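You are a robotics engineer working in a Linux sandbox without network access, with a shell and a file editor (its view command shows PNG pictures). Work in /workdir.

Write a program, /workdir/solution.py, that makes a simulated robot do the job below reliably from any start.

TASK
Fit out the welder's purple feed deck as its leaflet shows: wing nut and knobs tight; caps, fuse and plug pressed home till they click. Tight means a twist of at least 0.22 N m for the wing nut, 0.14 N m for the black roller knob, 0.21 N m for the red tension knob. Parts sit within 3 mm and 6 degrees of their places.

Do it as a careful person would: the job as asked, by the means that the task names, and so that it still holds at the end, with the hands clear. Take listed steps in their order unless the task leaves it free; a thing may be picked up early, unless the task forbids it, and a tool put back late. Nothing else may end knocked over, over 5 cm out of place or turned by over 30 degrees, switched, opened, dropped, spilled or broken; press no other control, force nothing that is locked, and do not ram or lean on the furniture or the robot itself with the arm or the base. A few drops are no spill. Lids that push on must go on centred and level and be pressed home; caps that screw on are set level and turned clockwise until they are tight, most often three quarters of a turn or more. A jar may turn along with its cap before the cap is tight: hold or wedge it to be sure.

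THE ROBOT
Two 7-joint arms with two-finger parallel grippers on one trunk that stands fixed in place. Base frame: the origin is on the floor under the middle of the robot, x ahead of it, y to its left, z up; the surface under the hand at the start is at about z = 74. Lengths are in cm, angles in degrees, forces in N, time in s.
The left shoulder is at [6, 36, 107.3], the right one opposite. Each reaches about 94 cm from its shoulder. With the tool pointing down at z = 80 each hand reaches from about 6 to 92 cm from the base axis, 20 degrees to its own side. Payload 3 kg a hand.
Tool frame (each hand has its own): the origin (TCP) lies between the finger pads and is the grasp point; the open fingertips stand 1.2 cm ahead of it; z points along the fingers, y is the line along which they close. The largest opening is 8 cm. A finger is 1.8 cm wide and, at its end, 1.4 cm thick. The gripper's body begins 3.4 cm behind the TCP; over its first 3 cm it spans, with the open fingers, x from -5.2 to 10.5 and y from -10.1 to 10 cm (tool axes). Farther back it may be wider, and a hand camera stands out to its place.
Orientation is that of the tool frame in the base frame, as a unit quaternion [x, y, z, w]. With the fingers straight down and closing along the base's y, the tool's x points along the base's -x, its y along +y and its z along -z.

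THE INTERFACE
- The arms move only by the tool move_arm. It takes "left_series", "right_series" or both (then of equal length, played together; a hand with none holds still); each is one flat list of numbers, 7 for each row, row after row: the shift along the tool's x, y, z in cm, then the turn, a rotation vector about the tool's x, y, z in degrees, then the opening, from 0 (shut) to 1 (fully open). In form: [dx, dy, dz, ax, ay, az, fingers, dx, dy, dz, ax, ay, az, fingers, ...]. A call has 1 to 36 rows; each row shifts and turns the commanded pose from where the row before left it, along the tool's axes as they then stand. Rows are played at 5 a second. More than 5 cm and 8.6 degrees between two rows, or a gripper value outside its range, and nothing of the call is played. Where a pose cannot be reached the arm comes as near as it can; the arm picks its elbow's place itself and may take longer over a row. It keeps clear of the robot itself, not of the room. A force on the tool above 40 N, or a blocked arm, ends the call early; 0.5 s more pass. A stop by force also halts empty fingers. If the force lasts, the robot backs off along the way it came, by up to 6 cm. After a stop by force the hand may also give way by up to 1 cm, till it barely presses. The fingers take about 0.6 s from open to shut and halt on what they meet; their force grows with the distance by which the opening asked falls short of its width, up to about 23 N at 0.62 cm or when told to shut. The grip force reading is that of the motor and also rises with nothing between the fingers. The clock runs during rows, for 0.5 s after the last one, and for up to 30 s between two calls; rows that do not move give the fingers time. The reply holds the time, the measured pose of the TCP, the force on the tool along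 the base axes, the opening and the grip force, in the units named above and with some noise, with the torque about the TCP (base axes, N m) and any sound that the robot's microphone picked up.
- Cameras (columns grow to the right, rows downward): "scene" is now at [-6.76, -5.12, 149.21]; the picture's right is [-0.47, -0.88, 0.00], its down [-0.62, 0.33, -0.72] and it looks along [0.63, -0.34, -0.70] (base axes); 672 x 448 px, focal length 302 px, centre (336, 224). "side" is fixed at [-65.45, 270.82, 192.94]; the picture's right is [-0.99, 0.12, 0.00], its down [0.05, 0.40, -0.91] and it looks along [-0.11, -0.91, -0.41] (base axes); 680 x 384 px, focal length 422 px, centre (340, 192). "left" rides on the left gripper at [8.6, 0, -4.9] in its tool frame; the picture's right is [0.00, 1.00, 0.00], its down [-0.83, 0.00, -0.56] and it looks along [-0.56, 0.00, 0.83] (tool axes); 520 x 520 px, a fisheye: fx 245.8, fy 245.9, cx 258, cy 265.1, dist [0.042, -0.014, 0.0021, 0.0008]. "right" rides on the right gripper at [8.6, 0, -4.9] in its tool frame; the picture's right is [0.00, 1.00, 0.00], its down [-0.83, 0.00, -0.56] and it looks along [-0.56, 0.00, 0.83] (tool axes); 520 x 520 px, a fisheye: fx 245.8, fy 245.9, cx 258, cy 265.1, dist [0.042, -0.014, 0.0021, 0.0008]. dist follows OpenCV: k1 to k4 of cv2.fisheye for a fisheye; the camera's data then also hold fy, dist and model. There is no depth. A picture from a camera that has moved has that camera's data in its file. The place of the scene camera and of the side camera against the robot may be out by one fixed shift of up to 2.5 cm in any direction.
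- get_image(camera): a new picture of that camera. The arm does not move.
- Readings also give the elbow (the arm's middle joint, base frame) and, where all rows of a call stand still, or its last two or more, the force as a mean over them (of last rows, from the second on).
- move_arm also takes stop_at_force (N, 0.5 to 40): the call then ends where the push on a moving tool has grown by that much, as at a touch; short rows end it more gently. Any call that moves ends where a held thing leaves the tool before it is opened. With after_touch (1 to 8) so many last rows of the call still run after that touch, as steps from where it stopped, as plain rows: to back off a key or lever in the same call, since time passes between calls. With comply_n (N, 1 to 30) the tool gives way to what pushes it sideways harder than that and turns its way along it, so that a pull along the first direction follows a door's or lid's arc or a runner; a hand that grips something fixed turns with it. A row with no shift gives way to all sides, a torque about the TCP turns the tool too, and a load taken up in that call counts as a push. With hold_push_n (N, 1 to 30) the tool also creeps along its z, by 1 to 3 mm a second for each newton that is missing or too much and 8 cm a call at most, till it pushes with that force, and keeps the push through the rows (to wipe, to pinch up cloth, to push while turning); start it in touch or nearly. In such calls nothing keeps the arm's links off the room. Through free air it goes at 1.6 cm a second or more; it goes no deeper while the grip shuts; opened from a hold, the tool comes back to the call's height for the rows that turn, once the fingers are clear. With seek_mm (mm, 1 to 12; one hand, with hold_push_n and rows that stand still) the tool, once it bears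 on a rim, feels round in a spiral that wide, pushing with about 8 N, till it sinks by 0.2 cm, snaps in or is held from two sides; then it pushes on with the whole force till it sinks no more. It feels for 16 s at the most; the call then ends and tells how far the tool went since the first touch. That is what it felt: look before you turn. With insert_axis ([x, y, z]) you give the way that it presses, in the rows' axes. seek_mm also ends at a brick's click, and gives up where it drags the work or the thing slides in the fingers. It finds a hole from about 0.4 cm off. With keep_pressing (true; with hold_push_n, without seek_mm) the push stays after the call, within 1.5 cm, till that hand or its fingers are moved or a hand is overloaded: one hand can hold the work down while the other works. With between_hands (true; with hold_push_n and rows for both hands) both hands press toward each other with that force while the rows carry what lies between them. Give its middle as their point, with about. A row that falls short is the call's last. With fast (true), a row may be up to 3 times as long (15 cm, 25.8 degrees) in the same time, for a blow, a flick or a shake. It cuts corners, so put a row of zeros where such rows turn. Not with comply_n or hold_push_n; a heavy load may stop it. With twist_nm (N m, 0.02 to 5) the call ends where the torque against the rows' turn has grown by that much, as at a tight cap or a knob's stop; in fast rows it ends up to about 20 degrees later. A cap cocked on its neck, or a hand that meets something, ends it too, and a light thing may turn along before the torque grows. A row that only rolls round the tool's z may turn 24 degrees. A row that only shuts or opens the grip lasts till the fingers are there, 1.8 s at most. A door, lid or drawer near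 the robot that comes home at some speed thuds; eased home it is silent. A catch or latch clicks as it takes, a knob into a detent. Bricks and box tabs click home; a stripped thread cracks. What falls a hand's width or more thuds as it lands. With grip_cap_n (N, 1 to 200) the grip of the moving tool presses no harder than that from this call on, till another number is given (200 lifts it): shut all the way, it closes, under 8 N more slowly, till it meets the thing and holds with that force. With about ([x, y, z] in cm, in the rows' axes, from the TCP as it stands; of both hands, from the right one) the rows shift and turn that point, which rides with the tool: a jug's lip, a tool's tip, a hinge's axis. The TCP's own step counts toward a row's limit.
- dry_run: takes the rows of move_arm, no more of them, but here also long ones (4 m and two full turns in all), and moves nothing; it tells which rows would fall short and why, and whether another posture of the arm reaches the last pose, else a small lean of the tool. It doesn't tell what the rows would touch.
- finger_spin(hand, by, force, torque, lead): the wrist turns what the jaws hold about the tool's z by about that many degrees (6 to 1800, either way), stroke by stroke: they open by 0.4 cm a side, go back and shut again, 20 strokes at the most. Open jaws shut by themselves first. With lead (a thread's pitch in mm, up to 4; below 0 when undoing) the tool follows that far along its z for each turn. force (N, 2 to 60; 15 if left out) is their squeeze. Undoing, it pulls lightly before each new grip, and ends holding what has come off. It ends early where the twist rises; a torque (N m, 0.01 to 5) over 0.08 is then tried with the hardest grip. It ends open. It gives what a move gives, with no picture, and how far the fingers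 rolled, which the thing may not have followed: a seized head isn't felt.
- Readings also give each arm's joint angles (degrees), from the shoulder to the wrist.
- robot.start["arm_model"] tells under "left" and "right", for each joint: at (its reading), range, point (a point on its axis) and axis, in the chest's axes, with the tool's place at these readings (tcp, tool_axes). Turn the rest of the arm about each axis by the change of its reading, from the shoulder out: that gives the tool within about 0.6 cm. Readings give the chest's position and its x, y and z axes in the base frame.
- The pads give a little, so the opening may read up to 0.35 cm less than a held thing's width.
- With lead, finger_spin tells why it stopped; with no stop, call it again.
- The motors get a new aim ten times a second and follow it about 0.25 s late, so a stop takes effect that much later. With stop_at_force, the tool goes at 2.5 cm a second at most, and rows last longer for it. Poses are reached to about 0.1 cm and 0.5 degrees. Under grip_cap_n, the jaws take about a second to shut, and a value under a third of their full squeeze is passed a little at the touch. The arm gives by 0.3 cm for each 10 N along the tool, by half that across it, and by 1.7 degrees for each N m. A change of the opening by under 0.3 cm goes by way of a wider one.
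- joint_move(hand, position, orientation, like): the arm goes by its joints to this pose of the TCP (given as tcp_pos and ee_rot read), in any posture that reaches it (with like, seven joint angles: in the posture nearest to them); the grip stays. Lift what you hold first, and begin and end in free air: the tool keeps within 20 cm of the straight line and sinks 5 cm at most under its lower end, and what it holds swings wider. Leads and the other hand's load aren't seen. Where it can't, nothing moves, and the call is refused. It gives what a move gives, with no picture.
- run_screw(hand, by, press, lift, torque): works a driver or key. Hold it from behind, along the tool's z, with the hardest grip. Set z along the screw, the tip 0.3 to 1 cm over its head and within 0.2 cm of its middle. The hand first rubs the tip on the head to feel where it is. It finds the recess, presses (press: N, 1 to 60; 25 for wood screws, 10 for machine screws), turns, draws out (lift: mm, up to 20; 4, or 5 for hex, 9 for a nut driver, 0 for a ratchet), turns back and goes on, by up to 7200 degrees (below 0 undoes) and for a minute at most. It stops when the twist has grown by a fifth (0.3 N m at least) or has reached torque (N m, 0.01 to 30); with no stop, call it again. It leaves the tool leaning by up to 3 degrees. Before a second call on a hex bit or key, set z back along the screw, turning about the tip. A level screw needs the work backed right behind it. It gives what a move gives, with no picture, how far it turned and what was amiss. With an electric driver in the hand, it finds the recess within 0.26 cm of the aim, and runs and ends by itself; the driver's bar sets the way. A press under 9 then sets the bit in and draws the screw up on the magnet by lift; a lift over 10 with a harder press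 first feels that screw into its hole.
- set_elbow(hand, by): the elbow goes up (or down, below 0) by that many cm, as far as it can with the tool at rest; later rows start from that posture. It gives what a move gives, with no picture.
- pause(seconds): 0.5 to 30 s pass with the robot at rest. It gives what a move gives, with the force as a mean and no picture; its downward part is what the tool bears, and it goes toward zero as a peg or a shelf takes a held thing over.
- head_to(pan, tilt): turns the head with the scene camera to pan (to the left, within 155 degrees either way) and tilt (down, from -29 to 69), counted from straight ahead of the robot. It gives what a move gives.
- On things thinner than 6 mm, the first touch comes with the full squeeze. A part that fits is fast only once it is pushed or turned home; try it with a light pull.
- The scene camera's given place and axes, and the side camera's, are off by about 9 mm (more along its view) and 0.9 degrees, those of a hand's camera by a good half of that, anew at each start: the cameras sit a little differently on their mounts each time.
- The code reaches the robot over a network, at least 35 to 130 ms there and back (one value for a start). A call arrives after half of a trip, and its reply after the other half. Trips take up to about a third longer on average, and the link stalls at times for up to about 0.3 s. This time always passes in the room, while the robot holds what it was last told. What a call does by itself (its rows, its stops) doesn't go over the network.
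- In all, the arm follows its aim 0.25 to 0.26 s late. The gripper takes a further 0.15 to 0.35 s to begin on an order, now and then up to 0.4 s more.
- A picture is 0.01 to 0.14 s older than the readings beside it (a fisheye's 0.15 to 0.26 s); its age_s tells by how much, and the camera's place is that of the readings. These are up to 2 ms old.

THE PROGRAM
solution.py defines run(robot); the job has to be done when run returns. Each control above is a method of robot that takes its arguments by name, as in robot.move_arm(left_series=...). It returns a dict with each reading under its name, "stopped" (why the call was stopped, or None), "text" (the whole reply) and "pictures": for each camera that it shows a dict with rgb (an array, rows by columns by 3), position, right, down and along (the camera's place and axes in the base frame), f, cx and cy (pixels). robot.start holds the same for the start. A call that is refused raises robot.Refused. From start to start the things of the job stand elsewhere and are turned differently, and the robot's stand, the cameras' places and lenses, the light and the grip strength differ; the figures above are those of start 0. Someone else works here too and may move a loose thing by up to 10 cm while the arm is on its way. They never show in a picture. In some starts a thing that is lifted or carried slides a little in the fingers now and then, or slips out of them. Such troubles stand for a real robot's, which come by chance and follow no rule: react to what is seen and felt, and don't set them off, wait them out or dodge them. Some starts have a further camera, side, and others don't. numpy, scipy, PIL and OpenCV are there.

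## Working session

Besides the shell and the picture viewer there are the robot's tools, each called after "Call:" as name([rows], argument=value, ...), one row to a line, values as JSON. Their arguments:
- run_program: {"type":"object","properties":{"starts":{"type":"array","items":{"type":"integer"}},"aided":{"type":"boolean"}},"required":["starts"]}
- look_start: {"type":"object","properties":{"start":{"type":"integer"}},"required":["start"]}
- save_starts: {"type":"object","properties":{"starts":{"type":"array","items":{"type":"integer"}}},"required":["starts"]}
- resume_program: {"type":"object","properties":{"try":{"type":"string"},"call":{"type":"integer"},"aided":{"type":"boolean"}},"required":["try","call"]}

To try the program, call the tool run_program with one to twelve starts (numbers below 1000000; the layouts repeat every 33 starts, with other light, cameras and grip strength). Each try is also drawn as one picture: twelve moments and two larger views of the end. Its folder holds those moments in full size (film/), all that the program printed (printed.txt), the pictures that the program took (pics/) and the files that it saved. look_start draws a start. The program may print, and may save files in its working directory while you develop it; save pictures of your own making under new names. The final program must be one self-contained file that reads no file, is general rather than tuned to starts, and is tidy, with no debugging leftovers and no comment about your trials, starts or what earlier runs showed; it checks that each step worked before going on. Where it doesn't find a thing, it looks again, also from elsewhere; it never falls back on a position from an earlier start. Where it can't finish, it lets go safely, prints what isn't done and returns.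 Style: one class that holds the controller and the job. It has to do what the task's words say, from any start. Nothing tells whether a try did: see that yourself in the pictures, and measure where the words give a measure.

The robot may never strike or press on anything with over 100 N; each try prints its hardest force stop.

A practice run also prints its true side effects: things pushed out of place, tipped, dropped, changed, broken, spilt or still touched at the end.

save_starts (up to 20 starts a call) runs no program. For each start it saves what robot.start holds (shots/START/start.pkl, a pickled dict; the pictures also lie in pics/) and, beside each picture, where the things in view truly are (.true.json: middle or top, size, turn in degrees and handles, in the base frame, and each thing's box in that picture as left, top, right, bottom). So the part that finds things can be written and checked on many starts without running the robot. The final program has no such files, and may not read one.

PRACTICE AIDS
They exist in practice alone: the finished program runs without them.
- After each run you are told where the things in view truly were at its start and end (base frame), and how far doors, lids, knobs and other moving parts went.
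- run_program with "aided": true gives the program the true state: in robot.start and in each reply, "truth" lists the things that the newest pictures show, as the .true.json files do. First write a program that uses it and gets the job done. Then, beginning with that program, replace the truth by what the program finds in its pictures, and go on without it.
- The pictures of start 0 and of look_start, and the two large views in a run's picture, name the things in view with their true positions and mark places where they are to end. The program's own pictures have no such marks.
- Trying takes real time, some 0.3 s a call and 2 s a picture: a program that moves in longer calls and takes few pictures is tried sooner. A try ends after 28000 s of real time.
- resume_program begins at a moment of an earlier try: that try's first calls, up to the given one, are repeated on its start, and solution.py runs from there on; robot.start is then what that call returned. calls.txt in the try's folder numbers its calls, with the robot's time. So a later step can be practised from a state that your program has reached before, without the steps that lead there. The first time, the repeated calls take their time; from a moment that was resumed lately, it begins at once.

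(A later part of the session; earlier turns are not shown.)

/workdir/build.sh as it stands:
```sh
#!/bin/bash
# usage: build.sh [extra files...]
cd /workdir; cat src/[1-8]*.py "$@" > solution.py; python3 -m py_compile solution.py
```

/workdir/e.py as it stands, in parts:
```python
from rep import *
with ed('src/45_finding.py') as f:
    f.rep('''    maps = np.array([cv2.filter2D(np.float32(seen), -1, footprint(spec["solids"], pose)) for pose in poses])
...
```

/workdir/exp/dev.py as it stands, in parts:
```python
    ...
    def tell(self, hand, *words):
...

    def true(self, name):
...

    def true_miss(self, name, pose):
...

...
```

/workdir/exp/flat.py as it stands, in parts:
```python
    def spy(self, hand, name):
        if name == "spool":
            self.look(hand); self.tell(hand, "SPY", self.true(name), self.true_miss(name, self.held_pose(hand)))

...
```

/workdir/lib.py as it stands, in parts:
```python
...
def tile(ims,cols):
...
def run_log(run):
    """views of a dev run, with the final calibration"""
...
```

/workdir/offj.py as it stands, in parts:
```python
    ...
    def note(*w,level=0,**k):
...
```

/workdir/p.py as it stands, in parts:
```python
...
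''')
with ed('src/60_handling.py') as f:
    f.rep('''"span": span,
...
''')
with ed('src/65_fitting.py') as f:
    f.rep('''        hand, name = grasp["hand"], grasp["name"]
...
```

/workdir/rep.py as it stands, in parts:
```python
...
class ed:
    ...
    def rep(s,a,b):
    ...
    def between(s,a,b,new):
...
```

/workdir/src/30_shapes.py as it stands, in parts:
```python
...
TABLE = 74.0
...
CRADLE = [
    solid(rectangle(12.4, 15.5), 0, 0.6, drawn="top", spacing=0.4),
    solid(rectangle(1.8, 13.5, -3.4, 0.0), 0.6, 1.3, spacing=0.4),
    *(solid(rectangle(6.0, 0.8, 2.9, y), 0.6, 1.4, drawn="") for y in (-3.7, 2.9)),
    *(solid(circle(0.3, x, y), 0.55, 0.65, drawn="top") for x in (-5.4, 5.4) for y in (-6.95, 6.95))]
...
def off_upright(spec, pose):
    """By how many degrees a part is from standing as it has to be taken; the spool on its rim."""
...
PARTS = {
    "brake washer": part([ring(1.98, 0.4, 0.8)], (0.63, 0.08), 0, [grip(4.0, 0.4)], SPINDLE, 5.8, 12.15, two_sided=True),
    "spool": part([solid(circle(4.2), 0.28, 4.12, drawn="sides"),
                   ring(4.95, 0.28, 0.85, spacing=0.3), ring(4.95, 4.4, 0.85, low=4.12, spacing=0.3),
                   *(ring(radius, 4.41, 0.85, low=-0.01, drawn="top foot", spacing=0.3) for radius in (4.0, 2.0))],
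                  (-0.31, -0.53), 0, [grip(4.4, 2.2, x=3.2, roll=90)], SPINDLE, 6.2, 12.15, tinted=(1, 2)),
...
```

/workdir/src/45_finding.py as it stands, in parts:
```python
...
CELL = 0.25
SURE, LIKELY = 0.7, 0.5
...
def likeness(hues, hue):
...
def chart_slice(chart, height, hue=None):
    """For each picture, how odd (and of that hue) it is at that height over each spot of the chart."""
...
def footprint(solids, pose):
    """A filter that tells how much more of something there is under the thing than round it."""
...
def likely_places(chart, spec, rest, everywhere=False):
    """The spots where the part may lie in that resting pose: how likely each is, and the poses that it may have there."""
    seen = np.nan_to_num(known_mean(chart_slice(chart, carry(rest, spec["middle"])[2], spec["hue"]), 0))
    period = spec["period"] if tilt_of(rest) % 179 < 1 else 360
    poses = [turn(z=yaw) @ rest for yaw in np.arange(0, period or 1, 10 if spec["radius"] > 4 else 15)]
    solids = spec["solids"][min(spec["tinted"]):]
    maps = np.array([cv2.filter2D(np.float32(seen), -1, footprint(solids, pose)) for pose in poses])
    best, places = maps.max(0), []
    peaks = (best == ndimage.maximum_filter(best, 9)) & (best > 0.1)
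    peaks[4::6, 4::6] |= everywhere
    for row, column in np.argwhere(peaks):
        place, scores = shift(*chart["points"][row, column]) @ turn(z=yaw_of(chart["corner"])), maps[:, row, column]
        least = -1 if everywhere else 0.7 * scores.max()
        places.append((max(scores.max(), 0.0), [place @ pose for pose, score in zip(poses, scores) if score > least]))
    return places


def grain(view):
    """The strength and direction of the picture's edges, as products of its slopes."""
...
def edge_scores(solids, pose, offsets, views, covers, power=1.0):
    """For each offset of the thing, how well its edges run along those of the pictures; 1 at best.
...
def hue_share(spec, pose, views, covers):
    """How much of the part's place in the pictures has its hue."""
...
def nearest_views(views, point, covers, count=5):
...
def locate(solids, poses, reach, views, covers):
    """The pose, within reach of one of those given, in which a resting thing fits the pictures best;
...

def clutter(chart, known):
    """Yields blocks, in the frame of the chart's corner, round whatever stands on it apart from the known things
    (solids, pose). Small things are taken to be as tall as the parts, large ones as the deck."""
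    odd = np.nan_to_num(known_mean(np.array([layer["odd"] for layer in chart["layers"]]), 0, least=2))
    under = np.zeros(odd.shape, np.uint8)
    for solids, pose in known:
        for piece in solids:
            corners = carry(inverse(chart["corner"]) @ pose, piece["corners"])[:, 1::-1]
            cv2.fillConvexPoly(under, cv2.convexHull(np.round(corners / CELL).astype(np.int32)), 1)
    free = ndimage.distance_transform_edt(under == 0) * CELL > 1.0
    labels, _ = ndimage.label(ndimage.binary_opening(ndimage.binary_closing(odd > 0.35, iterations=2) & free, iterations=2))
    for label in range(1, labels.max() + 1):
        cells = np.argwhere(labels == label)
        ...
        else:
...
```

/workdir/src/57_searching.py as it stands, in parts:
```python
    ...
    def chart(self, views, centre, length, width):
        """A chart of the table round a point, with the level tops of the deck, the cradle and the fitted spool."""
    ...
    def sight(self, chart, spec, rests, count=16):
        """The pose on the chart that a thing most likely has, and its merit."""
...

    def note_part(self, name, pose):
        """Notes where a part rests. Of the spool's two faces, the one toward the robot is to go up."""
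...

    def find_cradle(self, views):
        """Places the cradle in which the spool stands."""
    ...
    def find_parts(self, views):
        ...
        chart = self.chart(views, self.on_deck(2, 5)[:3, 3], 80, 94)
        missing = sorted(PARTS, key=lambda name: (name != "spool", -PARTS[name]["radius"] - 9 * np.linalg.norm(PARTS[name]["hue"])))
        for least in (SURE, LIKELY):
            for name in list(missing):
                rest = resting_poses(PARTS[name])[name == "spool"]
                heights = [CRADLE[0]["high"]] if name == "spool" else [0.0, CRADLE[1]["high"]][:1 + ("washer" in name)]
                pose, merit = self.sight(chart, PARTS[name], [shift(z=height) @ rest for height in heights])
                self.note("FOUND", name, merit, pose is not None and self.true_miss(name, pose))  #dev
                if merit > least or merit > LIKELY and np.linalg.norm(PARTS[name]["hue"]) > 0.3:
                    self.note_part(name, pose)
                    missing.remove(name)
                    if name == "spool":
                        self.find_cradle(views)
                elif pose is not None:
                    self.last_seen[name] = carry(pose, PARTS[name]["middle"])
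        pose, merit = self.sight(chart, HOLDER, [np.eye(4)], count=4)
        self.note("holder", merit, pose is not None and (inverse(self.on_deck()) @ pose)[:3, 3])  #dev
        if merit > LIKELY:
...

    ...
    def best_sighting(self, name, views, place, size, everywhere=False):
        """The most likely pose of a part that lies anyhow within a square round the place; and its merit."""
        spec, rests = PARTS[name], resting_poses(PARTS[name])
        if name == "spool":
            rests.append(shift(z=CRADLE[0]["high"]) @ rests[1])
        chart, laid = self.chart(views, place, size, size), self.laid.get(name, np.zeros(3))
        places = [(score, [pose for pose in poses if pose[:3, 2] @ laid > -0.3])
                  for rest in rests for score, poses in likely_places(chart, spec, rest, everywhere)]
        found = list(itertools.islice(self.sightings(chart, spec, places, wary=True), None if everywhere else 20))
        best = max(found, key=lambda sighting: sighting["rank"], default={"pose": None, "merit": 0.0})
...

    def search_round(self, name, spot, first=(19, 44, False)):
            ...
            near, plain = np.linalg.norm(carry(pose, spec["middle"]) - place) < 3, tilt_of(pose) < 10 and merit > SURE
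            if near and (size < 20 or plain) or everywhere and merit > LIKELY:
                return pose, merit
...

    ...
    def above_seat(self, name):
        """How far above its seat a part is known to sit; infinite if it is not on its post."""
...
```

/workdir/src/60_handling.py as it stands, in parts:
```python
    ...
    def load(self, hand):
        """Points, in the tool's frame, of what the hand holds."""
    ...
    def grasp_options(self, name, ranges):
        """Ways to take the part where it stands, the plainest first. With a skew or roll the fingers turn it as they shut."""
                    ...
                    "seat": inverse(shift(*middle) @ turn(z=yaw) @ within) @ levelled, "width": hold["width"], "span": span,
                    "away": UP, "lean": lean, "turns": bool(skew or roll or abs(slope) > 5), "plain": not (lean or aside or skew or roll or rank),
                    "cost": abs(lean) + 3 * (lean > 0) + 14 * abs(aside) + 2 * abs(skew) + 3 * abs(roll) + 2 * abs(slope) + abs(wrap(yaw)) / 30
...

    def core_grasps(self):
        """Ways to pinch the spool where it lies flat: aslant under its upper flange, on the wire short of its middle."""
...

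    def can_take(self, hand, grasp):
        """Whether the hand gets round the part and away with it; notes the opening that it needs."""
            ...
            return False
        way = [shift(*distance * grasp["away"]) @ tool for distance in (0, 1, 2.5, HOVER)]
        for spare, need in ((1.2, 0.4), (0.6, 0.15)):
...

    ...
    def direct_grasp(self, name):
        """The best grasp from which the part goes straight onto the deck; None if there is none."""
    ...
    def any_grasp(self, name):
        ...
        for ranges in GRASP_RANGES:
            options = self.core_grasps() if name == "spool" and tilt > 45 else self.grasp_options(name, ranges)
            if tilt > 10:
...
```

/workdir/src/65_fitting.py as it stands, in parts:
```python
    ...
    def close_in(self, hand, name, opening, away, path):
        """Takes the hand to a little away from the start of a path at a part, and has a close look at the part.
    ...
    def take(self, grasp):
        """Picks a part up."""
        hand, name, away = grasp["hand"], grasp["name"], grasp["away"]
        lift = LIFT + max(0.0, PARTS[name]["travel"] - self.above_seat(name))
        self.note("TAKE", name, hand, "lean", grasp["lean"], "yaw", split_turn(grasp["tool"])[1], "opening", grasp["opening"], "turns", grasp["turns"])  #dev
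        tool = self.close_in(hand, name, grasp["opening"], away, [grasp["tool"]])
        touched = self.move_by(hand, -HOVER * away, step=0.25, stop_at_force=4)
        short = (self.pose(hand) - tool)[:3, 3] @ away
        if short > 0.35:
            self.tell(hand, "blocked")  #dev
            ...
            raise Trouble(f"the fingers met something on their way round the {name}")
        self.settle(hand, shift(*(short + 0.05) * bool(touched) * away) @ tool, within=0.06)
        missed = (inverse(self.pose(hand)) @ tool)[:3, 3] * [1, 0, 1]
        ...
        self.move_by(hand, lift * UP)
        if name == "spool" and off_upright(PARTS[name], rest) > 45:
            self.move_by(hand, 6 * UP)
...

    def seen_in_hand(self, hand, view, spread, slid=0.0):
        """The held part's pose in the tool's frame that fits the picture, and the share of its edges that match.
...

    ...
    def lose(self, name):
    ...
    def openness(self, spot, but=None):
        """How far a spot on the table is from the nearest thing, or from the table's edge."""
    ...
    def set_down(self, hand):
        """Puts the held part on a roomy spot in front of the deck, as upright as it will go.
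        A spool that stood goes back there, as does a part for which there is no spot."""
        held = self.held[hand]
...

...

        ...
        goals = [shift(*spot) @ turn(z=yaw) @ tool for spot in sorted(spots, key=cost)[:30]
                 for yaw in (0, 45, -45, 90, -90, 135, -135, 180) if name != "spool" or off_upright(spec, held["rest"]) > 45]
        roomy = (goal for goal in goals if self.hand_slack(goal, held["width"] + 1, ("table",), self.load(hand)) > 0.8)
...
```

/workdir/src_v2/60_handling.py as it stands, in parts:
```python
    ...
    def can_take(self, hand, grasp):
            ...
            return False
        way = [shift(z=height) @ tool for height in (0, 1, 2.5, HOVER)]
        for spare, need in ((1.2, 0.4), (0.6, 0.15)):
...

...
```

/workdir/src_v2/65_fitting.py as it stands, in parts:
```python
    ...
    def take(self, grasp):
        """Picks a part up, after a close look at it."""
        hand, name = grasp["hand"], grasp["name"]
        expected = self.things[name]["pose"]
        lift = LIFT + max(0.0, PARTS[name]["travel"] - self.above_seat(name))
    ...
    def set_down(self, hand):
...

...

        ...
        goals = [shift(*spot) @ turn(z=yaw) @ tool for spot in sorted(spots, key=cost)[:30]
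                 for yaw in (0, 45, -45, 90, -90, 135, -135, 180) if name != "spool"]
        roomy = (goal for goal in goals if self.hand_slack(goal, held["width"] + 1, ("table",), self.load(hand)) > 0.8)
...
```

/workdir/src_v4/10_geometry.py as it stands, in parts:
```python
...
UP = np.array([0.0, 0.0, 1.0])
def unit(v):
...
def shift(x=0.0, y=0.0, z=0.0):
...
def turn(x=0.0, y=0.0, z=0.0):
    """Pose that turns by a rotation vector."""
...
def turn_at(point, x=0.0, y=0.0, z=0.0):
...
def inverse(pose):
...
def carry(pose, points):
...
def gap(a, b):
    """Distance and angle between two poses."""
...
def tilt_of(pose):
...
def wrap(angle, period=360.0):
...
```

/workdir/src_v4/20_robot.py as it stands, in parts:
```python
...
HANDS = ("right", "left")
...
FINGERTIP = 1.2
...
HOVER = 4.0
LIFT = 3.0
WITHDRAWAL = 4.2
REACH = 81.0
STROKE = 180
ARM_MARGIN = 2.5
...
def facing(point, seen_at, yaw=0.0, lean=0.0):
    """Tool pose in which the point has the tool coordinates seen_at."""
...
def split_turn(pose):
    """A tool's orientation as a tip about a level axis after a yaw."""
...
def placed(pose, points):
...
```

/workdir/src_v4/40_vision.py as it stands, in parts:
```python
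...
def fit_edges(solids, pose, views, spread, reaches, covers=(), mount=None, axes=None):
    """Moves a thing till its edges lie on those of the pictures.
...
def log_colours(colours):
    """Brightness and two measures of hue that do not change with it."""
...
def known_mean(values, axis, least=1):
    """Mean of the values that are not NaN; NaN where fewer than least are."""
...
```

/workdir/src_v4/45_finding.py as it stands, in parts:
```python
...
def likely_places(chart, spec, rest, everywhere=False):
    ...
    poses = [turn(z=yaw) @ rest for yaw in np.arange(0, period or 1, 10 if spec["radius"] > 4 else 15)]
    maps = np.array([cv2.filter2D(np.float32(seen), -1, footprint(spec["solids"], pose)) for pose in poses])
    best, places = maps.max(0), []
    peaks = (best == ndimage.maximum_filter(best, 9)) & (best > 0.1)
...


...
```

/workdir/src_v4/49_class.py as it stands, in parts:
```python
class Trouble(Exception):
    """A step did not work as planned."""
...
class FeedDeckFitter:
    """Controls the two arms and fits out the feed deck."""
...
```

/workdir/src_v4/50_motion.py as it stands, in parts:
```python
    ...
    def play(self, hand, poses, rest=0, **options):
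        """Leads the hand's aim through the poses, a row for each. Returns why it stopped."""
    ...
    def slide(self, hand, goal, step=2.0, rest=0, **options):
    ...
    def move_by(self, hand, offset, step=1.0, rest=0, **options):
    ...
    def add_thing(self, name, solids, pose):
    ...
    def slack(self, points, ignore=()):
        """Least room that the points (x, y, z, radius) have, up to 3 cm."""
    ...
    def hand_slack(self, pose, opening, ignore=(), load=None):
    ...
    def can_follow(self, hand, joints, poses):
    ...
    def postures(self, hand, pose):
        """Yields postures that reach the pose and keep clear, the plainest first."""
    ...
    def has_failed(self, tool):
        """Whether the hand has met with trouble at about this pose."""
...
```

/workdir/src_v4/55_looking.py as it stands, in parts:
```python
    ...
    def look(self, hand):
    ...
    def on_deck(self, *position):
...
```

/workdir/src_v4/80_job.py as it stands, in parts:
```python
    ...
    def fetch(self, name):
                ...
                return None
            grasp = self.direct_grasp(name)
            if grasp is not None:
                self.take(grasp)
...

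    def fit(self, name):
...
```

```bash
cd /workdir && cp -r src src_v5 && cat > /tmp/p1.py <<'EOF'
from rep import *
with ed('src/45_finding.py') as f:
    f.rep('''def clutter(chart, known):''','''def hue_view(view, hue, blur):
    """A view that shows only what has the hue, with the grain of its outlines spread by blur pixels."""
    mask = 100 * likeness(log_colours(view["soft"])[..., 1:] - view["balance"][0], hue).astype(np.float32)[..., None] ** 2
    return dict(view, soft=np.tile(mask, 3), grain=cv2.GaussianBlur(grain({"soft": np.tile(mask, 3)}), (0, 0), blur))


def locate_spool(middle, views, covers):
    """The same for the spool, which may lie, lean or stand anyhow near a point; it goes by its blue rims first."""
    spec = PARTS["spool"]
    blues = [hue_view(view, spec["hue"], 3.0) for view in views]
    offsets = np.array(list(itertools.product(*[np.arange(-3, 3.1, 0.75)] * 3)))
    starts = []
    for tilt in range(0, 91, 18):
        for yaw in np.linspace(0, 180 if tilt == 90 else 360, 1 + tilt // (9 if tilt == 90 else 4), endpoint=False):
            start = shift(*middle) @ turn(z=yaw) @ turn(y=tilt) @ shift(*-spec["middle"])
            scores = edge_scores(spec["solids"], start, offsets, blues, covers, power=0.6)
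            starts.append((scores.max(), shift(*offsets[scores.argmax()]) @ start))
    fits = []
    for _, pose in sorted(starts, key=lambda start: -start[0])[:4]:
        for pictures, reaches in ((blues, (14, 10, 7, 5, 3)), (views, (3, 2, 1.5))):
            pose, share = fit_edges(spec["solids"], pose, pictures, [1, 1, 1, 10, 10, 0], reaches, covers,
                                    axes=pose @ shift(*spec["middle"]))
        fits.append((pose, share))
    return max(fits, key=lambda fit: fit[1])


def clutter(chart, known):''')
with ed('src/57_searching.py') as f:
    f.rep('''    def note_part(self, name, pose):''','''    def sight_spool(self, chart):
        """The same for the spool, in any pose."""
        spec, best = PARTS["spool"], (None, 0.0)
        heights = (2.5, 5.5, 9.0)
        blue = ndimage.gaussian_filter([np.nan_to_num(known_mean(chart_slice(chart, height, spec["hue"]), 0)) for height in heights],
                                       (0, 3 / CELL, 3 / CELL))
        peaks = np.argwhere((blue == ndimage.maximum_filter(blue, (5, 25, 25))) & (blue > 0.02))
        for level, row, column in sorted(peaks, key=lambda peak: -blue[tuple(peak)])[:3]:
            middle = np.r_[chart["points"][row, column, :2], TABLE + heights[level]]
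            for _ in range(2):
                covers = self.covers(middle, but=[name for name in PARTS if name not in self.mounted])
                views = nearest_views([layer["view"] for layer in chart["layers"]], middle, covers, 4)
                if len(views) < 2:
                    break
                pose, share = locate_spool(middle, views, covers)
                merit = share * min(1.0, hue_share(spec, pose, views, covers) / 0.55)
                self.note("   spool", blue[level, row, column], middle - carry(pose, spec["middle"]), round(tilt_of(pose)), share, merit, level=1)  #dev
                if merit > SURE:
                    return pose, merit
                best, middle = max(best, (pose, merit), key=lambda sighting: sighting[1]), carry(pose, spec["middle"])
        return best

    def note_part(self, name, pose):''')
EOF
python3 - <<'EOF'
exec(open('/tmp/p1.py').read())
EOF
cat > t75.py <<'EOF'
from offj import *
import re
def jobat(run):
    V,L=run_log(run); j=FeedDeckFitter.__new__(FeedDeckFitter); n,keep,j.state,_=pickle.load(open(f'data/{run}/ck_surveyed.pkl','rb')); j.laid={}; j.mounted=[]; j.__dict__.update(keep)
    j.note=(lambda *a,**k:print(*[f'{x:.2f}' if isinstance(x,(float,np.floating)) else x for x in a])) if os.environ.get('V') else (lambda *a,**k:None)
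    for t in j.things.values():
        for p in t["solids"]: p["middle"] = p["corners"].mean(0); p["size"] = np.linalg.norm(p["corners"] - p["middle"], axis=1).max() + .2
    return j,V
def tm(v,p):
    t=v['truth']['blue wire spool']; return np.array(t['centre'])-carry(p,PARTS['spool']['middle']),t['tilt'],round(tilt_of(p),1)
if sys.argv[1]=='survey':
  for run in sys.argv[2:]:
    j,V=jobat(run); S=list(itertools.takewhile(lambda v:v['held'] is None and 'spool' not in v['things'],V)); old=j.things['spool']['pose']
    j.things={n:t for n,t in j.things.items() if n not in PARTS and not n.startswith(('clutter','cradle','holder'))}
    ch=j.chart(S,j.on_deck(2,5)[:3,3],80,94); t0=time.time()
    p,m=j.sight_spool(ch); print(run,round(m,2),p is not None and (*tm(S[-1],p),round(np.degrees(np.arccos(abs(p[:3,2]@old[:3,2]))),1)),round(time.time()-t0),flush=True)
else:
  for run in sys.argv[1:]:
    j,V=jobat(run); j.things.pop('spool'); times=[]; k=0
    for line in open(f'data/{run}/log.txt'):
        m=re.match(r'\[(\d+)\] ([\d.]+) (\w+) ?(.*)',line)
        if not m: continue
        c,t,kind,rest=m.groups()
        if kind in('CHECKPOINT','POST'): times=[]
        if kind=='picture': times.append(float(t))
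        if kind=='SEARCH':
            m=re.match(r'([a-z ]+) \[([^\]]*)\] (\d+) ([\d.]+)',rest)
            views=[v for v in V if any(abs(v['time']-x)<.06 for x in times)]; times=[]
            if m[1]!='spool' or not views: continue
            k+=1
            if k>6: break
            place=np.array(m[2].split(),float)+j.on_deck()[:3,3]; t0=time.time()
            p,me=j.sight_spool(j.chart(views,place,44,44))
            print(run,(np.array(views[-1]['truth']['blue wire spool']['centre'])-place)[:2].round(),m[3],len(views),round(me,2),p is not None and tm(views[-1],p),round(time.time()-t0),flush=True)
EOF
sed -i '1a import os' t75.py; export OMP_NUM_THREADS=1; (timeout 500 python3 t75.py 042_start0 042_start7 042_start12 > /tmp/a.txt 2>&1 & timeout 500 python3 t75.py 042_start28 033_start3 032_start8 041_start126 > /tmp/b.txt 2>&1; wait); cat /tmp/a.txt /tmp/b.txt | cut -c1-150
```

```text
042_start0 [-0. -9.] 19 2 0.9 (array([-0.04,  0.04, -0.05]), 180, np.float64(0.3)) 4
042_start0 [-0.  0.] 13 3 0.86 (array([-0.04,  0.04, -0.04]), 180, np.float64(0.2)) 6
042_start0 [-1. -3.] 19 2 0.91 (array([ 0.  , -0.03, -0.02]), 180, np.float64(0.3)) 4
042_start0 [-0. -3.] 19 2 0.9 (array([-0.05,  0.02,  0.  ]), 180, np.float64(0.2)) 4
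042_start0 [ 6. -1.] 19 2 0.91 (array([-0.08,  0.01, -0.03]), 180, np.float64(0.5)) 5
042_start0 [-16.  -1.] 19 2 0.0 False 0
042_start7 [0. 2.] 19 2 0.8 (array([0.09, 0.02, 0.02]), 34, np.float64(33.6)) 4
042_start7 [-1.  7.] 19 2 0.74 (array([ 0.1 , -0.  ,  0.01]), 34, np.float64(33.5)) 4
042_start7 [ -1. -11.] 19 2 0.89 (array([0.1 , 0.04, 0.05]), 34, np.float64(33.4)) 3
042_start7 [-19.   7.] 19 2 0.0 False 0
042_start7 [21.  7.] 19 2 0.81 (array([ 0.1 ,  0.03, -0.01]), 34, np.float64(33.7)) 3
042_start7 [-1. 25.] 19 2 0.0 False 0
042_start12 [-7. -3.] 19 2 0.58 (array([-0.12,  0.36,  0.13]), 90, np.float64(94.7)) 7
042_start12 [-15. -11.] 19 2 0.0 False 0
042_start12 [-0. -0.] 13 3 0.55 (array([-0.04,  0.01,  0.03]), 90, np.float64(90.2)) 8
042_start12 [-15.   7.] 19 2 0.0 False 0
042_start12 [  7. -11.] 19 2 0.81 (array([-0.05,  0.04, -0.02]), 90, np.float64(89.8)) 3
042_start12 [-0.  0.] 13 3 0.56 (array([-0.03,  0.  , -0.01]), 90, np.float64(90.1)) 8
042_start28 [-0. -9.] 19 2 0.88 (array([ 0.  ,  0.  , -0.01]), 180, np.float64(0.2)) 4
042_start28 [0. 0.] 13 3 0.89 (array([0.01, 0.  , 0.01]), 180, np.float64(0.2)) 6
042_start28 [ 0. -0.] 19 2 0.9 (array([ 2.81, -0.17, -0.05]), 180, np.float64(0.4)) 4
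042_start28 [ 3. -0.] 13 3 0.88 (array([ 2.82, -0.19, -0.04]), 180, np.float64(0.6)) 6
042_start28 [-3.  0.] 19 2 0.88 (array([ 0.03,  0.01, -0.02]), 180, np.float64(0.3)) 4
042_start28 [-3. -0.] 19 2 0.89 (array([ 0.01, -0.01, -0.01]), 180, np.float64(0.2)) 4
033_start3 [ -7. -29.] 19 2 0.0 False 0
033_start3 [  3. -23.] 19 2 0.88 (array([-0.05,  0.02, -0.  ]), 90, np.float64(90.0)) 4
033_start3 [-19. -23.] 19 2 0.0 False 0
033_start3 [  4. -41.] 19 2 0.0 False 0
033_start3 [-18. -41.] 19 2 0.0 False 0
033_start3 [ 3. -3.] 19 2 0.91 (array([-0.05,  0.03,  0.  ]), 90, np.float64(89.9)) 4
032_start8 [ 0. -5.] 19 2 0.0 False 0
032_start8 [ 1. -6.] 19 2 0.8 (array([-0.01, -0.  ,  0.02]), 90, np.float64(90.1)) 4
032_start8 [-0. -0.] 13 3 0.0 False 0
041_start126 [ 0. -0.] 19 2 0.29 (array([-5.57,  1.24,  4.9 ]), 90, np.float64(98.7)) 4
041_start126 [-0. -0.] 13 3 0.81 (array([-0.04, -0.11,  0.  ]), 90, np.float64(89.9)) 4
```

```bash
cd /workdir && export OMP_NUM_THREADS=1; sed -i 's/(blue > 0.02)/(blue > 0.005)/' src/57_searching.py; (V=1 timeout 500 python3 t75.py 032_start8 041_start126 042_start12 > /tmp/a.txt 2>&1 & V=1 timeout 500 python3 t75.py survey 041_start10{0,4} 041_start12{4,5,6,7,8,9} > /tmp/b.txt 2>&1; wait); cat /tmp/a.txt /tmp/b.txt | sed 's/np.float64//g; s/array//' | cut -c1-120
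```

```text
032_start8 [ 0. -5.] 19 2 0.0 False 0
   spool 0.16 [ 0.16 -0.49 -3.38] 90 0.80 0.80
032_start8 [ 1. -6.] 19 2 0.8 (([-0.01, -0.  ,  0.02]), 90, (90.1)) 3
032_start8 [-0. -0.] 13 3 0.0 False 0
   spool 0.19 [-2.39 -0.54  1.52] 99 0.35 0.24
   spool 0.19 [-0.01  1.2   0.39] 99 0.38 0.29
   spool 0.01 [ 3.02 -1.6  -0.47] 38 0.46 0.01
   spool 0.01 [-0.04  1.5   0.02] 38 0.46 0.01
041_start126 [ 0. -0.] 19 2 0.29 (([-5.57,  1.24,  4.9 ]), 90, (98.7)) 15
   spool 0.17 [ 2.22 -0.25 -3.  ] 90 0.85 0.81
041_start126 [-0. -0.] 13 3 0.81 (([-0.04, -0.11,  0.  ]), 90, (89.9)) 6
   spool 0.08 [-0.24 -1.62  0.63] 95 0.58 0.58
   spool 0.08 [ 0. -0.  0.] 95 0.57 0.57
042_start12 [-7. -3.] 19 2 0.58 (([-0.12,  0.36,  0.13]), 90, (94.7)) 9
042_start12 [-15. -11.] 19 2 0.0 False 0
   spool 0.09 [-1.28  0.27 -2.47] 90 0.79 0.54
   spool 0.09 [ 0.  0. -0.] 90 0.79 0.55
042_start12 [-0. -0.] 13 3 0.55 (([-0.04,  0.01,  0.03]), 90, (90.2)) 12
042_start12 [-15.   7.] 19 2 0.0 False 0
   spool 0.18 [ 1.63 -1.2  -2.52] 90 0.81 0.81
042_start12 [  7. -11.] 19 2 0.81 (([-0.05,  0.04, -0.02]), 90, (89.8)) 4
   spool 0.08 [-0.69 -0.07  0.49] 90 0.79 0.56
   spool 0.08 [-0.  0. -0.] 90 0.79 0.55
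042_start12 [-0.  0.] 13 3 0.56 (([-0.03,  0.  , -0.01]), 90, (90.1)) 11
   spool 0.17 [-0.7   0.45 -0.  ] 94 0.49 0.44
   spool 0.17 [0. 0. 0.] 95 0.50 0.44
041_start100 0.44 (([-0.35, -0.02, -0.  ]), 90, (94.5), (4.6)) 13
   spool 0.16 [-0.53  0.48  0.01] 87 0.51 0.45
   spool 0.16 [ 0.21  0.02 -0.07] 90 0.85 0.83
041_start104 0.83 (([-0.01, -0.06, -0.07]), 90, (89.8), (0.2)) 12
   spool 0.16 [-0.34  0.49  0.01] 94 0.54 0.51
   spool 0.16 [-0.   -0.   -0.01] 94 0.55 0.51
041_start124 0.51 (([-0.25, -0.09,  0.  ]), 90, (94.0), (4.0)) 13
   spool 0.16 [-0.34  0.5  -0.05] 90 0.85 0.85
041_start125 0.85 (([ 0.04,  0.06, -0.05]), 90, (89.8), (0.2)) 7
   spool 0.16 [-0.11  0.28 -0.04] 90 0.85 0.81
041_start126 0.81 (([ 0.03, -0.05, -0.04]), 90, (89.9), (0.1)) 6
   spool 0.16 [-0.35  0.52 -0.04] 90 0.79 0.79
041_start127 0.79 (([ 0.02,  0.01, -0.04]), 90, (89.8), (0.2)) 6
   spool 0.17 [-0.1   0.48 -0.02] 90 0.87 0.84
041_start128 0.84 (([-0.03, -0.05, -0.02]), 90, (89.8), (0.2)) 5
   spool 0.15 [-0.43 -0.02 -0.02] 88 0.58 0.52
   spool 0.15 [ 0.05  0.   -0.02] 89 0.67 0.62
041_start129 0.62 (([-0.04,  0.02, -0.04]), 90, (89.1), (0.9)) 13
```

```bash
cd /workdir && cat > /tmp/p1.py <<'EOF'
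from rep import *
with ed('src/45_finding.py') as f:
    f.rep('''    fits = []
    for _, pose in sorted(starts, key=lambda start: -start[0])[:4]:
        for pictures, reaches in ((blues, (14, 10, 7, 5, 3)), (views, (3, 2, 1.5))):
            pose, share = fit_edges(spec["solids"], pose, pictures, [1, 1, 1, 10, 10, 0], reaches, covers,
                                    axes=pose @ shift(*spec["middle"]))
        fits.append((pose, share))
    return max(fits, key=lambda fit: fit[1])
''','''
    def fitted(start, pictures, reaches):
        return fit_edges(spec["solids"], start, pictures, [1, 1, 1, 10, 10, 0], reaches, covers, axes=start @ shift(*spec["middle"]))

    rough = [fitted(start, blues, (14, 10, 7, 5, 3))[0] for _, start in sorted(starts, key=lambda start: -start[0])[:4]]
    best = max((fitted(start, views, (3, 2, 1.5)) for start in rough), key=lambda fit: fit[1])
    pose, tilt = best[0], tilt_of(best[0])
    level = turn_at(carry(pose, spec["middle"]), *unit(np.cross(UP, pose[:3, 2])) * -wrap(tilt, 90)) @ pose
    level = locate(spec["solids"], [turn_at(carry(pose, spec["middle"]), z=yaw) @ level for yaw in (-5, 0, 5)], 0.6, views, covers)[0]
    return max(best, fitted(level, views, (3, 2, 1.5)), key=lambda fit: fit[1])
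''')
with ed('src/57_searching.py') as f:
    f.rep('''            middle = np.r_[chart["points"][row, column, :2], TABLE + heights[level]]
''','''            middle = np.maximum(chart["points"][row, column] + 2.5 * UP, [-np.inf, -np.inf, TABLE + heights[level]])
''')
    f.rep('''chart["layers"]], middle, covers, 4)''','''chart["layers"]], middle, (), 4)''')
    f.rep('''hue_share(spec, pose, views, covers) / 0.55)
                self.note("   spool"''','''hue_share(spec, pose, views, covers) / 0.35)
                self.note("   spool"''')
    f.rep('blue > 0.005','blue > 0.03')
EOF
python3 -c "exec(open('/tmp/p1.py').read())"; export OMP_NUM_THREADS=1; (V=1 timeout 560 python3 t75.py 032_start8 041_start126 042_start12 031_start30 > /tmp/a.txt 2>&1 & timeout 560 python3 t75.py survey $(ls data | grep -E '^04[01]') > /tmp/b.txt 2>&1; wait); cat /tmp/a.txt /tmp/b.txt | sed 's/np.float64//g; s/array//' | cut -c1-120
```

```text
   spool 0.16 [-1.87 -1.   -2.43] 90 0.88 0.88
032_start8 [ 0. -5.] 19 2 0.88 (([-0.  , -0.02, -0.02]), 90, (90.1)) 6
   spool 0.16 [ 0.16 -0.49 -2.4 ] 90 0.80 0.80
032_start8 [ 1. -6.] 19 2 0.8 (([-0.01, -0.  ,  0.02]), 90, (90.1)) 5
   spool 0.13 [ 0.03 -2.25 -2.44] 90 0.79 0.79
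032_start8 [-0. -0.] 13 3 0.79 (([ 0.01, -0.01, -0.02]), 90, (90.2)) 7
   spool 0.19 [ 3.14 -0.68 -2.4 ] 90 0.81 0.81
041_start126 [ 0. -0.] 19 2 0.81 (([-0.03, -0.1 , -0.  ]), 90, (89.8)) 4
   spool 0.17 [ 2.22 -0.25 -2.4 ] 90 0.85 0.85
041_start126 [-0. -0.] 13 3 0.85 (([-0.04, -0.11,  0.  ]), 90, (89.9)) 7
   spool 0.08 [-0.22 -1.98  0.59] 90 0.76 0.76
042_start12 [-7. -3.] 19 2 0.76 (([-0.09,  0.  ,  0.09]), 90, (89.8)) 5
042_start12 [-15. -11.] 19 2 0.0 False 0
   spool 0.09 [-1.28  0.26 -2.47] 90 0.79 0.79
042_start12 [-0. -0.] 13 3 0.79 (([-0.04,  0.01,  0.03]), 90, (90.2)) 6
042_start12 [-15.   7.] 19 2 0.0 False 0
   spool 0.18 [ 1.62 -1.2  -2.51] 90 0.81 0.81
042_start12 [  7. -11.] 19 2 0.81 (([-0.06,  0.04, -0.01]), 90, (89.8)) 5
   spool 0.08 [-0.69 -0.07  0.49] 90 0.79 0.79
042_start12 [-0.  0.] 13 3 0.79 (([-0.03,  0.  , -0.01]), 90, (90.1)) 7
   spool 0.17 [ 1.49 -1.36 -3.05] 90 0.78 0.78
031_start30 [ 1. -6.] 19 2 0.78 (([ 0.03,  0.01, -0.05]), 90, (90.0)) 4
   spool 0.15 [ 2.23 -0.2  -2.4 ] 90 0.76 0.76
031_start30 [0. 0.] 13 3 0.76 (([0.01, 0.05, 0.  ]), 90, (90.0)) 6
040_start112 0.8 (([-0.04,  0.02, -0.03]), 90, (89.7), (0.3)) 9
040_start113 0.85 (([ 0.01,  0.02, -0.06]), 90, (89.8), (0.2)) 7
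040_start114 0.88 (([ 0.04, -0.04, -0.05]), 90, (89.8), (0.2)) 9
040_start115 0.78 (([-0.  , -0.02, -0.02]), 90, (90.1), (0.1)) 9
040_start116 0.86 (([ 0.03,  0.02, -0.06]), 90, (89.8), (0.2)) 7
040_start117 0.87 (([-0.02, -0.  , -0.06]), 90, (89.9), (0.1)) 7
040_start118 0.84 (([-0.05, -0.02,  0.  ]), 90, (89.7), (0.3)) 5
040_start119 0.81 (([-0.02,  0.01, -0.02]), 90, (90.2), (0.2)) 6
040_start120 0.89 (([ 0.01, -0.  , -0.  ]), 90, (89.9), (0.1)) 6
040_start121 0.83 (([-0.04, -0.02, -0.03]), 90, (89.8), (0.2)) 6
040_start122 0.87 (([ 0.01,  0.07, -0.05]), 90, (89.9), (0.1)) 6
040_start123 0.85 (([ 0.  , -0.06, -0.03]), 90, (89.9), (0.2)) 6
041_start100 0.82 (([-0.02,  0.02, -0.05]), 90, (90.1), (0.1)) 6
041_start104 0.87 (([-0.01, -0.06, -0.07]), 90, (89.8), (0.2)) 6
041_start124 0.83 (([ 0.03, -0.06, -0.06]), 90, (90.2), (0.2)) 6
041_start125 0.86 (([ 0.05,  0.06, -0.05]), 90, (89.9), (0.1)) 7
041_start126 0.85 (([ 0.03, -0.05, -0.04]), 90, (89.9), (0.1)) 5
041_start127 0.79 (([ 0.02,  0.01, -0.05]), 90, (89.9), (0.1)) 6
041_start128 0.87 (([-0.03, -0.05, -0.02]), 90, (89.8), (0.2)) 6
041_start129 0.82 (([ 0.02,  0.02, -0.05]), 90, (89.9), (0.1)) 7
041_start130 0.84 (([-0.01, -0.03, -0.04]), 90, (89.8), (0.2)) 7
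041_start131 0.8 (([-0.02,  0.02, -0.04]), 90, (89.8), (0.2)) 6
041_start132 0.86 (([ 0.  , -0.01, -0.08]), 90, (89.8), (0.2)) 5
041_start135 0.83 (([ 0.05, -0.03, -0.05]), 90, (90.2), (0.2)) 5
```

```bash
cd /workdir && cat > /tmp/p1.py <<'EOF'
from rep import *
with ed('src/45_finding.py') as f:
    f.rep('''    solids = spec["solids"][min(spec["tinted"]):]
    maps = np.array([cv2.filter2D(np.float32(seen), -1, footprint(solids, pose)) for pose in poses])
''','''    maps = np.array([cv2.filter2D(np.float32(seen), -1, footprint(spec["solids"], pose)) for pose in poses])
''')
with ed('src/57_searching.py') as f:
    f.rep('''        missing = sorted(PARTS, key=lambda name: (name != "spool", -PARTS[name]["radius"] - 9 * np.linalg.norm(PARTS[name]["hue"])))
        for least in (SURE, LIKELY):
            for name in list(missing):
                rest = resting_poses(PARTS[name])[name == "spool"]
                heights = [CRADLE[0]["high"]] if name == "spool" else [0.0, CRADLE[1]["high"]][:1 + ("washer" in name)]
                pose, merit = self.sight(chart, PARTS[name], [shift(z=height) @ rest for height in heights])
''','''        pose, merit = self.sight_spool(chart)
        self.note("FOUND", "spool", merit, pose is not None and self.true_miss("spool", pose))  #dev
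        if merit > LIKELY:
            self.note_part("spool", pose)
            self.find_cradle(views)
        missing = sorted((name for name in PARTS if name != "spool"),
                         key=lambda name: -PARTS[name]["radius"] - 9 * np.linalg.norm(PARTS[name]["hue"]))
        for least in (SURE, LIKELY):
            for name in list(missing):
                rest, heights = resting_poses(PARTS[name])[0], [0.0, CRADLE[1]["high"]][:1 + ("washer" in name)]
                pose, merit = self.sight(chart, PARTS[name], [shift(z=height) @ rest for height in heights])
''')
    f.rep('''                    missing.remove(name)
                    if name == "spool":
                        self.find_cradle(views)
''','''                    missing.remove(name)
''')
    f.rep('''        spec, rests = PARTS[name], resting_poses(PARTS[name])
        if name == "spool":
            rests.append(shift(z=CRADLE[0]["high"]) @ rests[1])
        chart, laid = self.chart(views, place, size, size), self.laid.get(name, np.zeros(3))
        places = [(score, [pose for pose in poses if pose[:3, 2] @ laid > -0.3])
                  for rest in rests for score, poses in likely_places(chart, spec, rest, everywhere)]
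''','''        if name == "spool":
            return self.sight_spool(self.chart(views, place, size + 16, size + 16))
        spec, chart, laid = PARTS[name], self.chart(views, place, size, size), self.laid.get(name, np.zeros(3))
        places = [(score, [pose for pose in poses if pose[:3, 2] @ laid > -0.3])
                  for rest in resting_poses(spec) for score, poses in likely_places(chart, spec, rest, everywhere)]
''')
    f.rep('''            if near and (size < 20 or plain) or everywhere and merit > LIKELY:''','''            if near and (size < 20 or plain) or everywhere and merit > LIKELY or name == "spool" and merit > SURE:''')
with ed('src/60_handling.py') as f:
    a=f.s.index('    def core_grasps(self):'); b=f.s.index('    def can_take(')
    f.s=f.s[:a]+f.s[b:]
    f.rep('''self.core_grasps() if name == "spool" and tilt > 45 else self.grasp_options(name, ranges)''','''self.grasp_options(name, ranges)''')
    f.rep('''                    "away": UP, "lean": lean, "turns"''','''                    "lean": lean, "turns"''')
    f.rep('''        way = [shift(*distance * grasp["away"]) @ tool for distance in (0, 1, 2.5, HOVER)]''','''        way = [shift(z=height) @ tool for height in (0, 1, 2.5, HOVER)]''')
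with ed('src/65_fitting.py') as f:
    f.rep('''        hand, name, away = grasp["hand"], grasp["name"], grasp["away"]
''','''        hand, name = grasp["hand"], grasp["name"]
''')
    f.rep('''grasp["opening"], away, [grasp["tool"]])
        touched = self.move_by(hand, -HOVER * away, step=0.25, stop_at_force=4)
        short = (self.pose(hand) - tool)[:3, 3] @ away
''','''grasp["opening"], UP, [grasp["tool"]])
        touched = self.move_by(hand, -HOVER * UP, step=0.25, stop_at_force=4)
        short = (self.pose(hand) - tool)[2, 3]
''')
    f.rep('''shift(*(short + 0.05) * bool(touched) * away) @ tool''','''shift(z=(short + 0.05) * bool(touched)) @ tool''')
    a=f.s.index('        if name == "spool" and off_upright(PARTS[name], rest) > 45:'); b=f.s.index('    def seen_in_hand(')
    f.s=f.s[:a]+'\n'+f.s[b:]
    f.rep('''        A spool that stood goes back there, as does a part for which there is no spot."""''','''        The spool goes back to where it stood, as does a part for which there is no spot."""''')
    f.rep(''' if name != "spool" or off_upright(spec, held["rest"]) > 45]''',''' if name != "spool"]''')
    f.s+='''
    def tipping_ways(self):
        """Yields the ways in which the fingertips can lift the lying spool by its upper flange till it stands on its rim:
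        what speaks against each, and the tool's path."""
        spec, pose = PARTS["spool"], self.things["spool"]["pose"]
        lying = pose @ shift(*spec["middle"]) @ turn(x=180 * (pose[2, 2] < 0))
        rims = np.c_[spec["corners"] - spec["middle"], np.zeros(len(spec["corners"]))]
        lowest, least = carry(lying, rims[:, :3])[:, 2].min(), min(0.0, self.slack(placed(lying, rims), ["spool"])) - 0.15
        for yaw, steep in itertools.product(range(0, 360, 15), (30, 40)):
            start = lying @ turn(z=yaw)
            pivot = carry(start, [-spec["radius"], 0, -spec["height"] / 2])
            if pivot[2] > lowest + 0.7:
                continue
            raised = np.degrees(np.arcsin(start[2, 0]))
            stages = {angle: turn_at(pivot, *-angle * unit(start[:3, 1] * [1, 1, 0])) @ start
                      for angle in np.linspace(0, 84 - raised, 29)}
            path = [stage @ facing((3.45, 0, 1.7 - 0.8 * np.tan(np.radians(slant))), (0.9, 0, FINGERTIP), 0, slant - 90)
                    for angle, stage in stages.items() for slant in [max(0.0, steep - angle)]]
            ends = [pose @ shift(z=-back) for pose in (path[0], path[-1]) for back in (HOVER / 2, HOVER)]
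            standing = turn_at(pivot, *(raised - 90) * unit(start[:3, 1] * [1, 1, 0])) @ start
            if not self.has_failed(path[0]) and all(self.hand_slack(pose, FORK, ["spool"]) > 0.3 for pose in path[::4] + ends) \\
                    and all(self.slack(placed(stage, rims), ["spool", "table"]) > least for stage in (*list(stages.values())[::7], standing)):
                room = self.openness(np.r_[standing[:2, 3], pivot[2] + 1], "spool")
                yield steep / 10 + 3 * (pivot[2] - lowest) - min(room, 8.0) / 2 + abs(wrap(split_turn(path[0])[1])) / 60, path

    def tip_up(self):
        """Stands the spool on its rim, since the fingers do not get round it while it lies."""
        ways = (path for _, path in sorted(self.tipping_ways(), key=lambda way: way[0]))
        for path, hand in itertools.product(ways, HANDS):
            if any(self.can_follow(hand, joints, path) for joints in self.postures(hand, path[0] @ shift(z=-HOVER))):
                break
        else:
            self.lose("spool")
            self.spurned.clear()
            raise Trouble("no hand gets under the flange of the spool")
        self.note("TIP UP", hand, *split_turn(path[0]))  #dev
        tool = self.close_in(hand, "spool", FORK, -path[0][:3, 2], path)
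        self.spurned.append(path[0])
        self.lose("spool")
        self.slide(hand, tool, step=0.25, stop_at_force=5)
        self.spy(hand, "spool")  #dev
        if gap(self.pose(hand), tool)[0] < 0.6:
            self.play(hand, [tool @ inverse(path[0]) @ pose for pose in path], rest=3, stop_at_force=15)
            self.spy(hand, "spool")  #dev
        self.slide(hand, self.aim[hand] @ shift(z=-HOVER), step=0.4)
'''
with ed('src/20_robot.py') as f:
    f.rep('WITHDRAWAL = 4.2\n','WITHDRAWAL = 4.2\nFORK = 5.0\n')
with ed('src/80_job.py') as f:
    f.rep('''            grasp = self.direct_grasp(name)
''','''            if name == "spool" and off_upright(PARTS[name], self.things[name]["pose"]) > 25 and self.above_seat(name) == np.inf:
                self.tip_up()
                continue
            grasp = self.direct_grasp(name)
''')
EOF
cat rep.py; python3 -c "exec(open('/tmp/p1.py').read())"; grep -n '"away"\|rest"\]' src/*.py | cut -c1-140
```

```text
"""edit helper: with ed('src/x.py') as f: f.rep(a,b); f.between(a,b,new)"""
class ed:
    def __init__(s,p): s.p='/workdir/'+p
    def __enter__(s): s.s=open(s.p).read(); return s
    def rep(s,a,b):
        assert a in s.s,('MISSING',a); s.s=s.s.replace(a,b)
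    def between(s,a,b,new):
        i=s.s.index(a); k=s.s.index(b,i+1) if b else len(s.s); s.s=s.s[:i]+new+s.s[k:]
    def __exit__(s,t,*a):
        if t is None: open(s.p,'w').write(s.s)
src/65_fitting.py:130:        for goal in itertools.chain(roomy, [held["rest"] @ inverse(held["seat"])]):
```

```bash
cd /workdir && cat > exp/spy.py <<'EOF'

    def spy(self, hand, name):
        if name == "spool":
            self.look(hand); self.tell(hand, "SPY", self.true(name))
EOF
sed -i 's/self.tell(hand, "SPY", self.true(name), self.true_miss(name, self.held_pose(hand)))/self.tell(hand, "SPY", self.true(name))/' exp/flat.py
printf '042_start0/ck_flat.pkl\n042_start28/ck_flat.pkl\n042_start7/ck_flat.pkl\n042_start12/ck_flat.pkl\n' > resume.txt
cat > t76.py <<'EOF'
from offj import *
for run in sys.argv[1:]:
    j=FeedDeckFitter.__new__(FeedDeckFitter); n,keep,j.state,T=pickle.load(open(f'runs/{run}/ck_flat.pkl','rb')); j.__dict__.update(keep); j.note=print
    for c,tilt,b in (((-14.5,14.7,2.2),0,0),((-23.6,-1.4,2.2),0,0),((-12,27,2.2),0,0),((-1.38,16.6,4.9),34,-90)):
        j.add_thing('spool',PARTS['spool']['solids'],j.on_deck(*c)@turn(z=b)@turn(y=-tilt)@shift(z=-2.2)); t0=time.time()
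        W=sorted(j.tipping_ways(),key=lambda w:w[0]); t1=time.time()
        ok=[(round(w[0],1),round(split_turn(w[1][0])[1]),h) for w in W for h in HANDS if any(j.can_follow(h,q,w[1]) for q in j.postures(h,w[1][0]@shift(z=-HOVER)))]
        print(run,c,len(W),round(t1-t0,1),len(ok),ok[:4])
EOF
python3 t76.py 042_start0 042_start7 | sed 's/np.float64//g'; ./build.sh exp/spy.py exp/dev.py exp/r9.py
```

```text
042_start0 (-14.5, 14.7, 2.2) 0 0.5 0 []
042_start0 (-23.6, -1.4, 2.2) 28 0.4 17 [((0.4), -60, 'right'), ((0.5), 90, 'right'), ((0.8), 105, 'right'), ((0.8), -45, 'right')]
042_start0 (-12, 27, 2.2) 16 0.3 16 [((0.5), -30, 'right'), ((5.2), -135, 'left'), ((5.3), -105, 'left'), ((5.3), 135, 'right')]
042_start0 (-1.38, 16.6, 4.9) 1 0.1 1 [((5.9), -67, 'right')]
042_start7 (-14.5, 14.7, 2.2) 6 0.5 9 [((2.8), 90, 'right'), ((2.8), 75, 'right'), ((2.8), 75, 'left'), ((3.2), 60, 'right')]
042_start7 (-23.6, -1.4, 2.2) 13 0.4 1 [((1.8), -75, 'right')]
042_start7 (-12, 27, 2.2) 12 0.2 13 [((0.9), -30, 'right'), ((0.9), -30, 'left'), ((5.2), -135, 'left'), ((5.3), -105, 'left')]
042_start7 (-1.38, 16.6, 4.9) 1 0.1 1 [((5.9), -67, 'right')]
```

```bash
cd /workdir && cat > /tmp/p1.py <<'EOF'
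from rep import *
with ed('src/65_fitting.py') as f:
    f.rep('(30, 40)):','(30, 40, 50)):')
    f.between('    def tip_up(self):','        self.note("TIP UP"','''    def best_tipping(self):
        """A hand that can stand the spool on its rim, and its path; None if there is none or the spool does not lie."""
        if off_upright(PARTS["spool"], self.things["spool"]["pose"]) > 25:
            for (_, path), hand in itertools.product(sorted(self.tipping_ways(), key=lambda way: way[0]), HANDS):
                if any(self.can_follow(hand, joints, path) for joints in self.postures(hand, path[0] @ shift(z=-HOVER))):
                    return hand, path
        return None

    def tip_up(self, hand, path):
        """Stands the spool on its rim, since the fingers do not get round it while it lies."""
''')
with ed('src/80_job.py') as f:
    f.rep('''            if name == "spool" and off_upright(PARTS[name], self.things[name]["pose"]) > 25 and self.above_seat(name) == np.inf:
                self.tip_up()
                continue
''','''            tipping = name == "spool" and self.best_tipping()
            if tipping:
                self.tip_up(*tipping)
                continue
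''')
EOF
python3 -c "exec(open('/tmp/p1.py').read())"; ./build.sh exp/spy.py exp/dev.py exp/r9.py
```

```text
(no output)
```

Call:
resume_program(try="042_start28", call=145, aided=true)

```text
start 28: the program ran to its end; ended at 377 s after 74 calls; force stops 0; side effects: none; picture: runs/043_start28/film.png
truly, at the start (base frame, cm): brake washer middle [58.2, 13.5, 75.5], turned -90.0 degrees; blue wire spool middle [64.3, 9.5, 79.5], turned -90.0 degrees; spool washer middle [57.9, 7.7, 75.5], turned -84.0 degrees; spool collar middle [50.9, 4.0, 74.7], turned -27.0 degrees; drive roller middle [77.4, -26.7, 74.6], turned 98.0 degrees; inlet guide middle [51.6, -38.0, 75.6], turned 162.0 degrees; outlet guide middle [51.4, -33.0, 75.6], turned 99.0 degrees; pressure arm middle [66.3, -45.7, 75.3], turned -100.0 degrees; idler bearing middle [51.9, -28.0, 74.4], turned 42.0 degrees; wing nut middle [81.6, -8.8, 75.2], turned -42.0 degrees; black roller knob middle [60.0, -34.9, 74.9], turned -119.0 degrees; yellow bearing cap middle [80.5, -19.0, 74.6], turned -19.0 degrees; green pivot cap middle [79.2, -49.3, 74.6], turned -100.0 degrees; red tension knob middle [79.3, -34.2, 75.3], turned -72.0 degrees; orange fuse middle [54.9, -45.0, 75.3], turned -167.0 degrees; polarity plug middle [79.1, -41.7, 75.8], turned -164.0 degrees
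truly, at the end (base frame, cm): blue wire spool middle [65.2, -7.7, 82.4], turned 70.0 degrees; spool washer middle [57.9, 7.7, 75.5], turned -84.0 degrees; spool collar middle [50.9, 4.0, 74.7], turned -27.0 degrees; drive roller middle [77.4, -26.7, 74.6], turned 98.0 degrees; inlet guide middle [51.6, -38.0, 75.6], turned 162.0 degrees; outlet guide middle [51.4, -33.0, 75.6], turned 99.0 degrees; pressure arm middle [66.3, -45.7, 75.3], turned -100.0 degrees; idler bearing middle [51.9, -28.0, 74.4], turned 42.0 degrees; wing nut middle [81.6, -8.8, 75.2], turned -42.0 degrees; black roller knob middle [60.0, -34.9, 74.9], turned -119.0 degrees; green pivot cap middle [79.2, -49.3, 74.6], turned -100.0 degrees; red tension knob middle [79.3, -34.2, 75.3], turned -72.0 degrees; orange fuse middle [54.9, -45.0, 75.3], turned -167.0 degrees; polarity plug middle [79.1, -41.7, 75.8], turned -164.0 degrees; feed deck middle [64.7, -16.0, 80.6], turned -90.0 degrees; stop pin middle [62.9, 25.6, 76.9], turned -90.0 degrees
/workdir/runs/042_start28/ck_flat.pkl 0.05000000000000426
```

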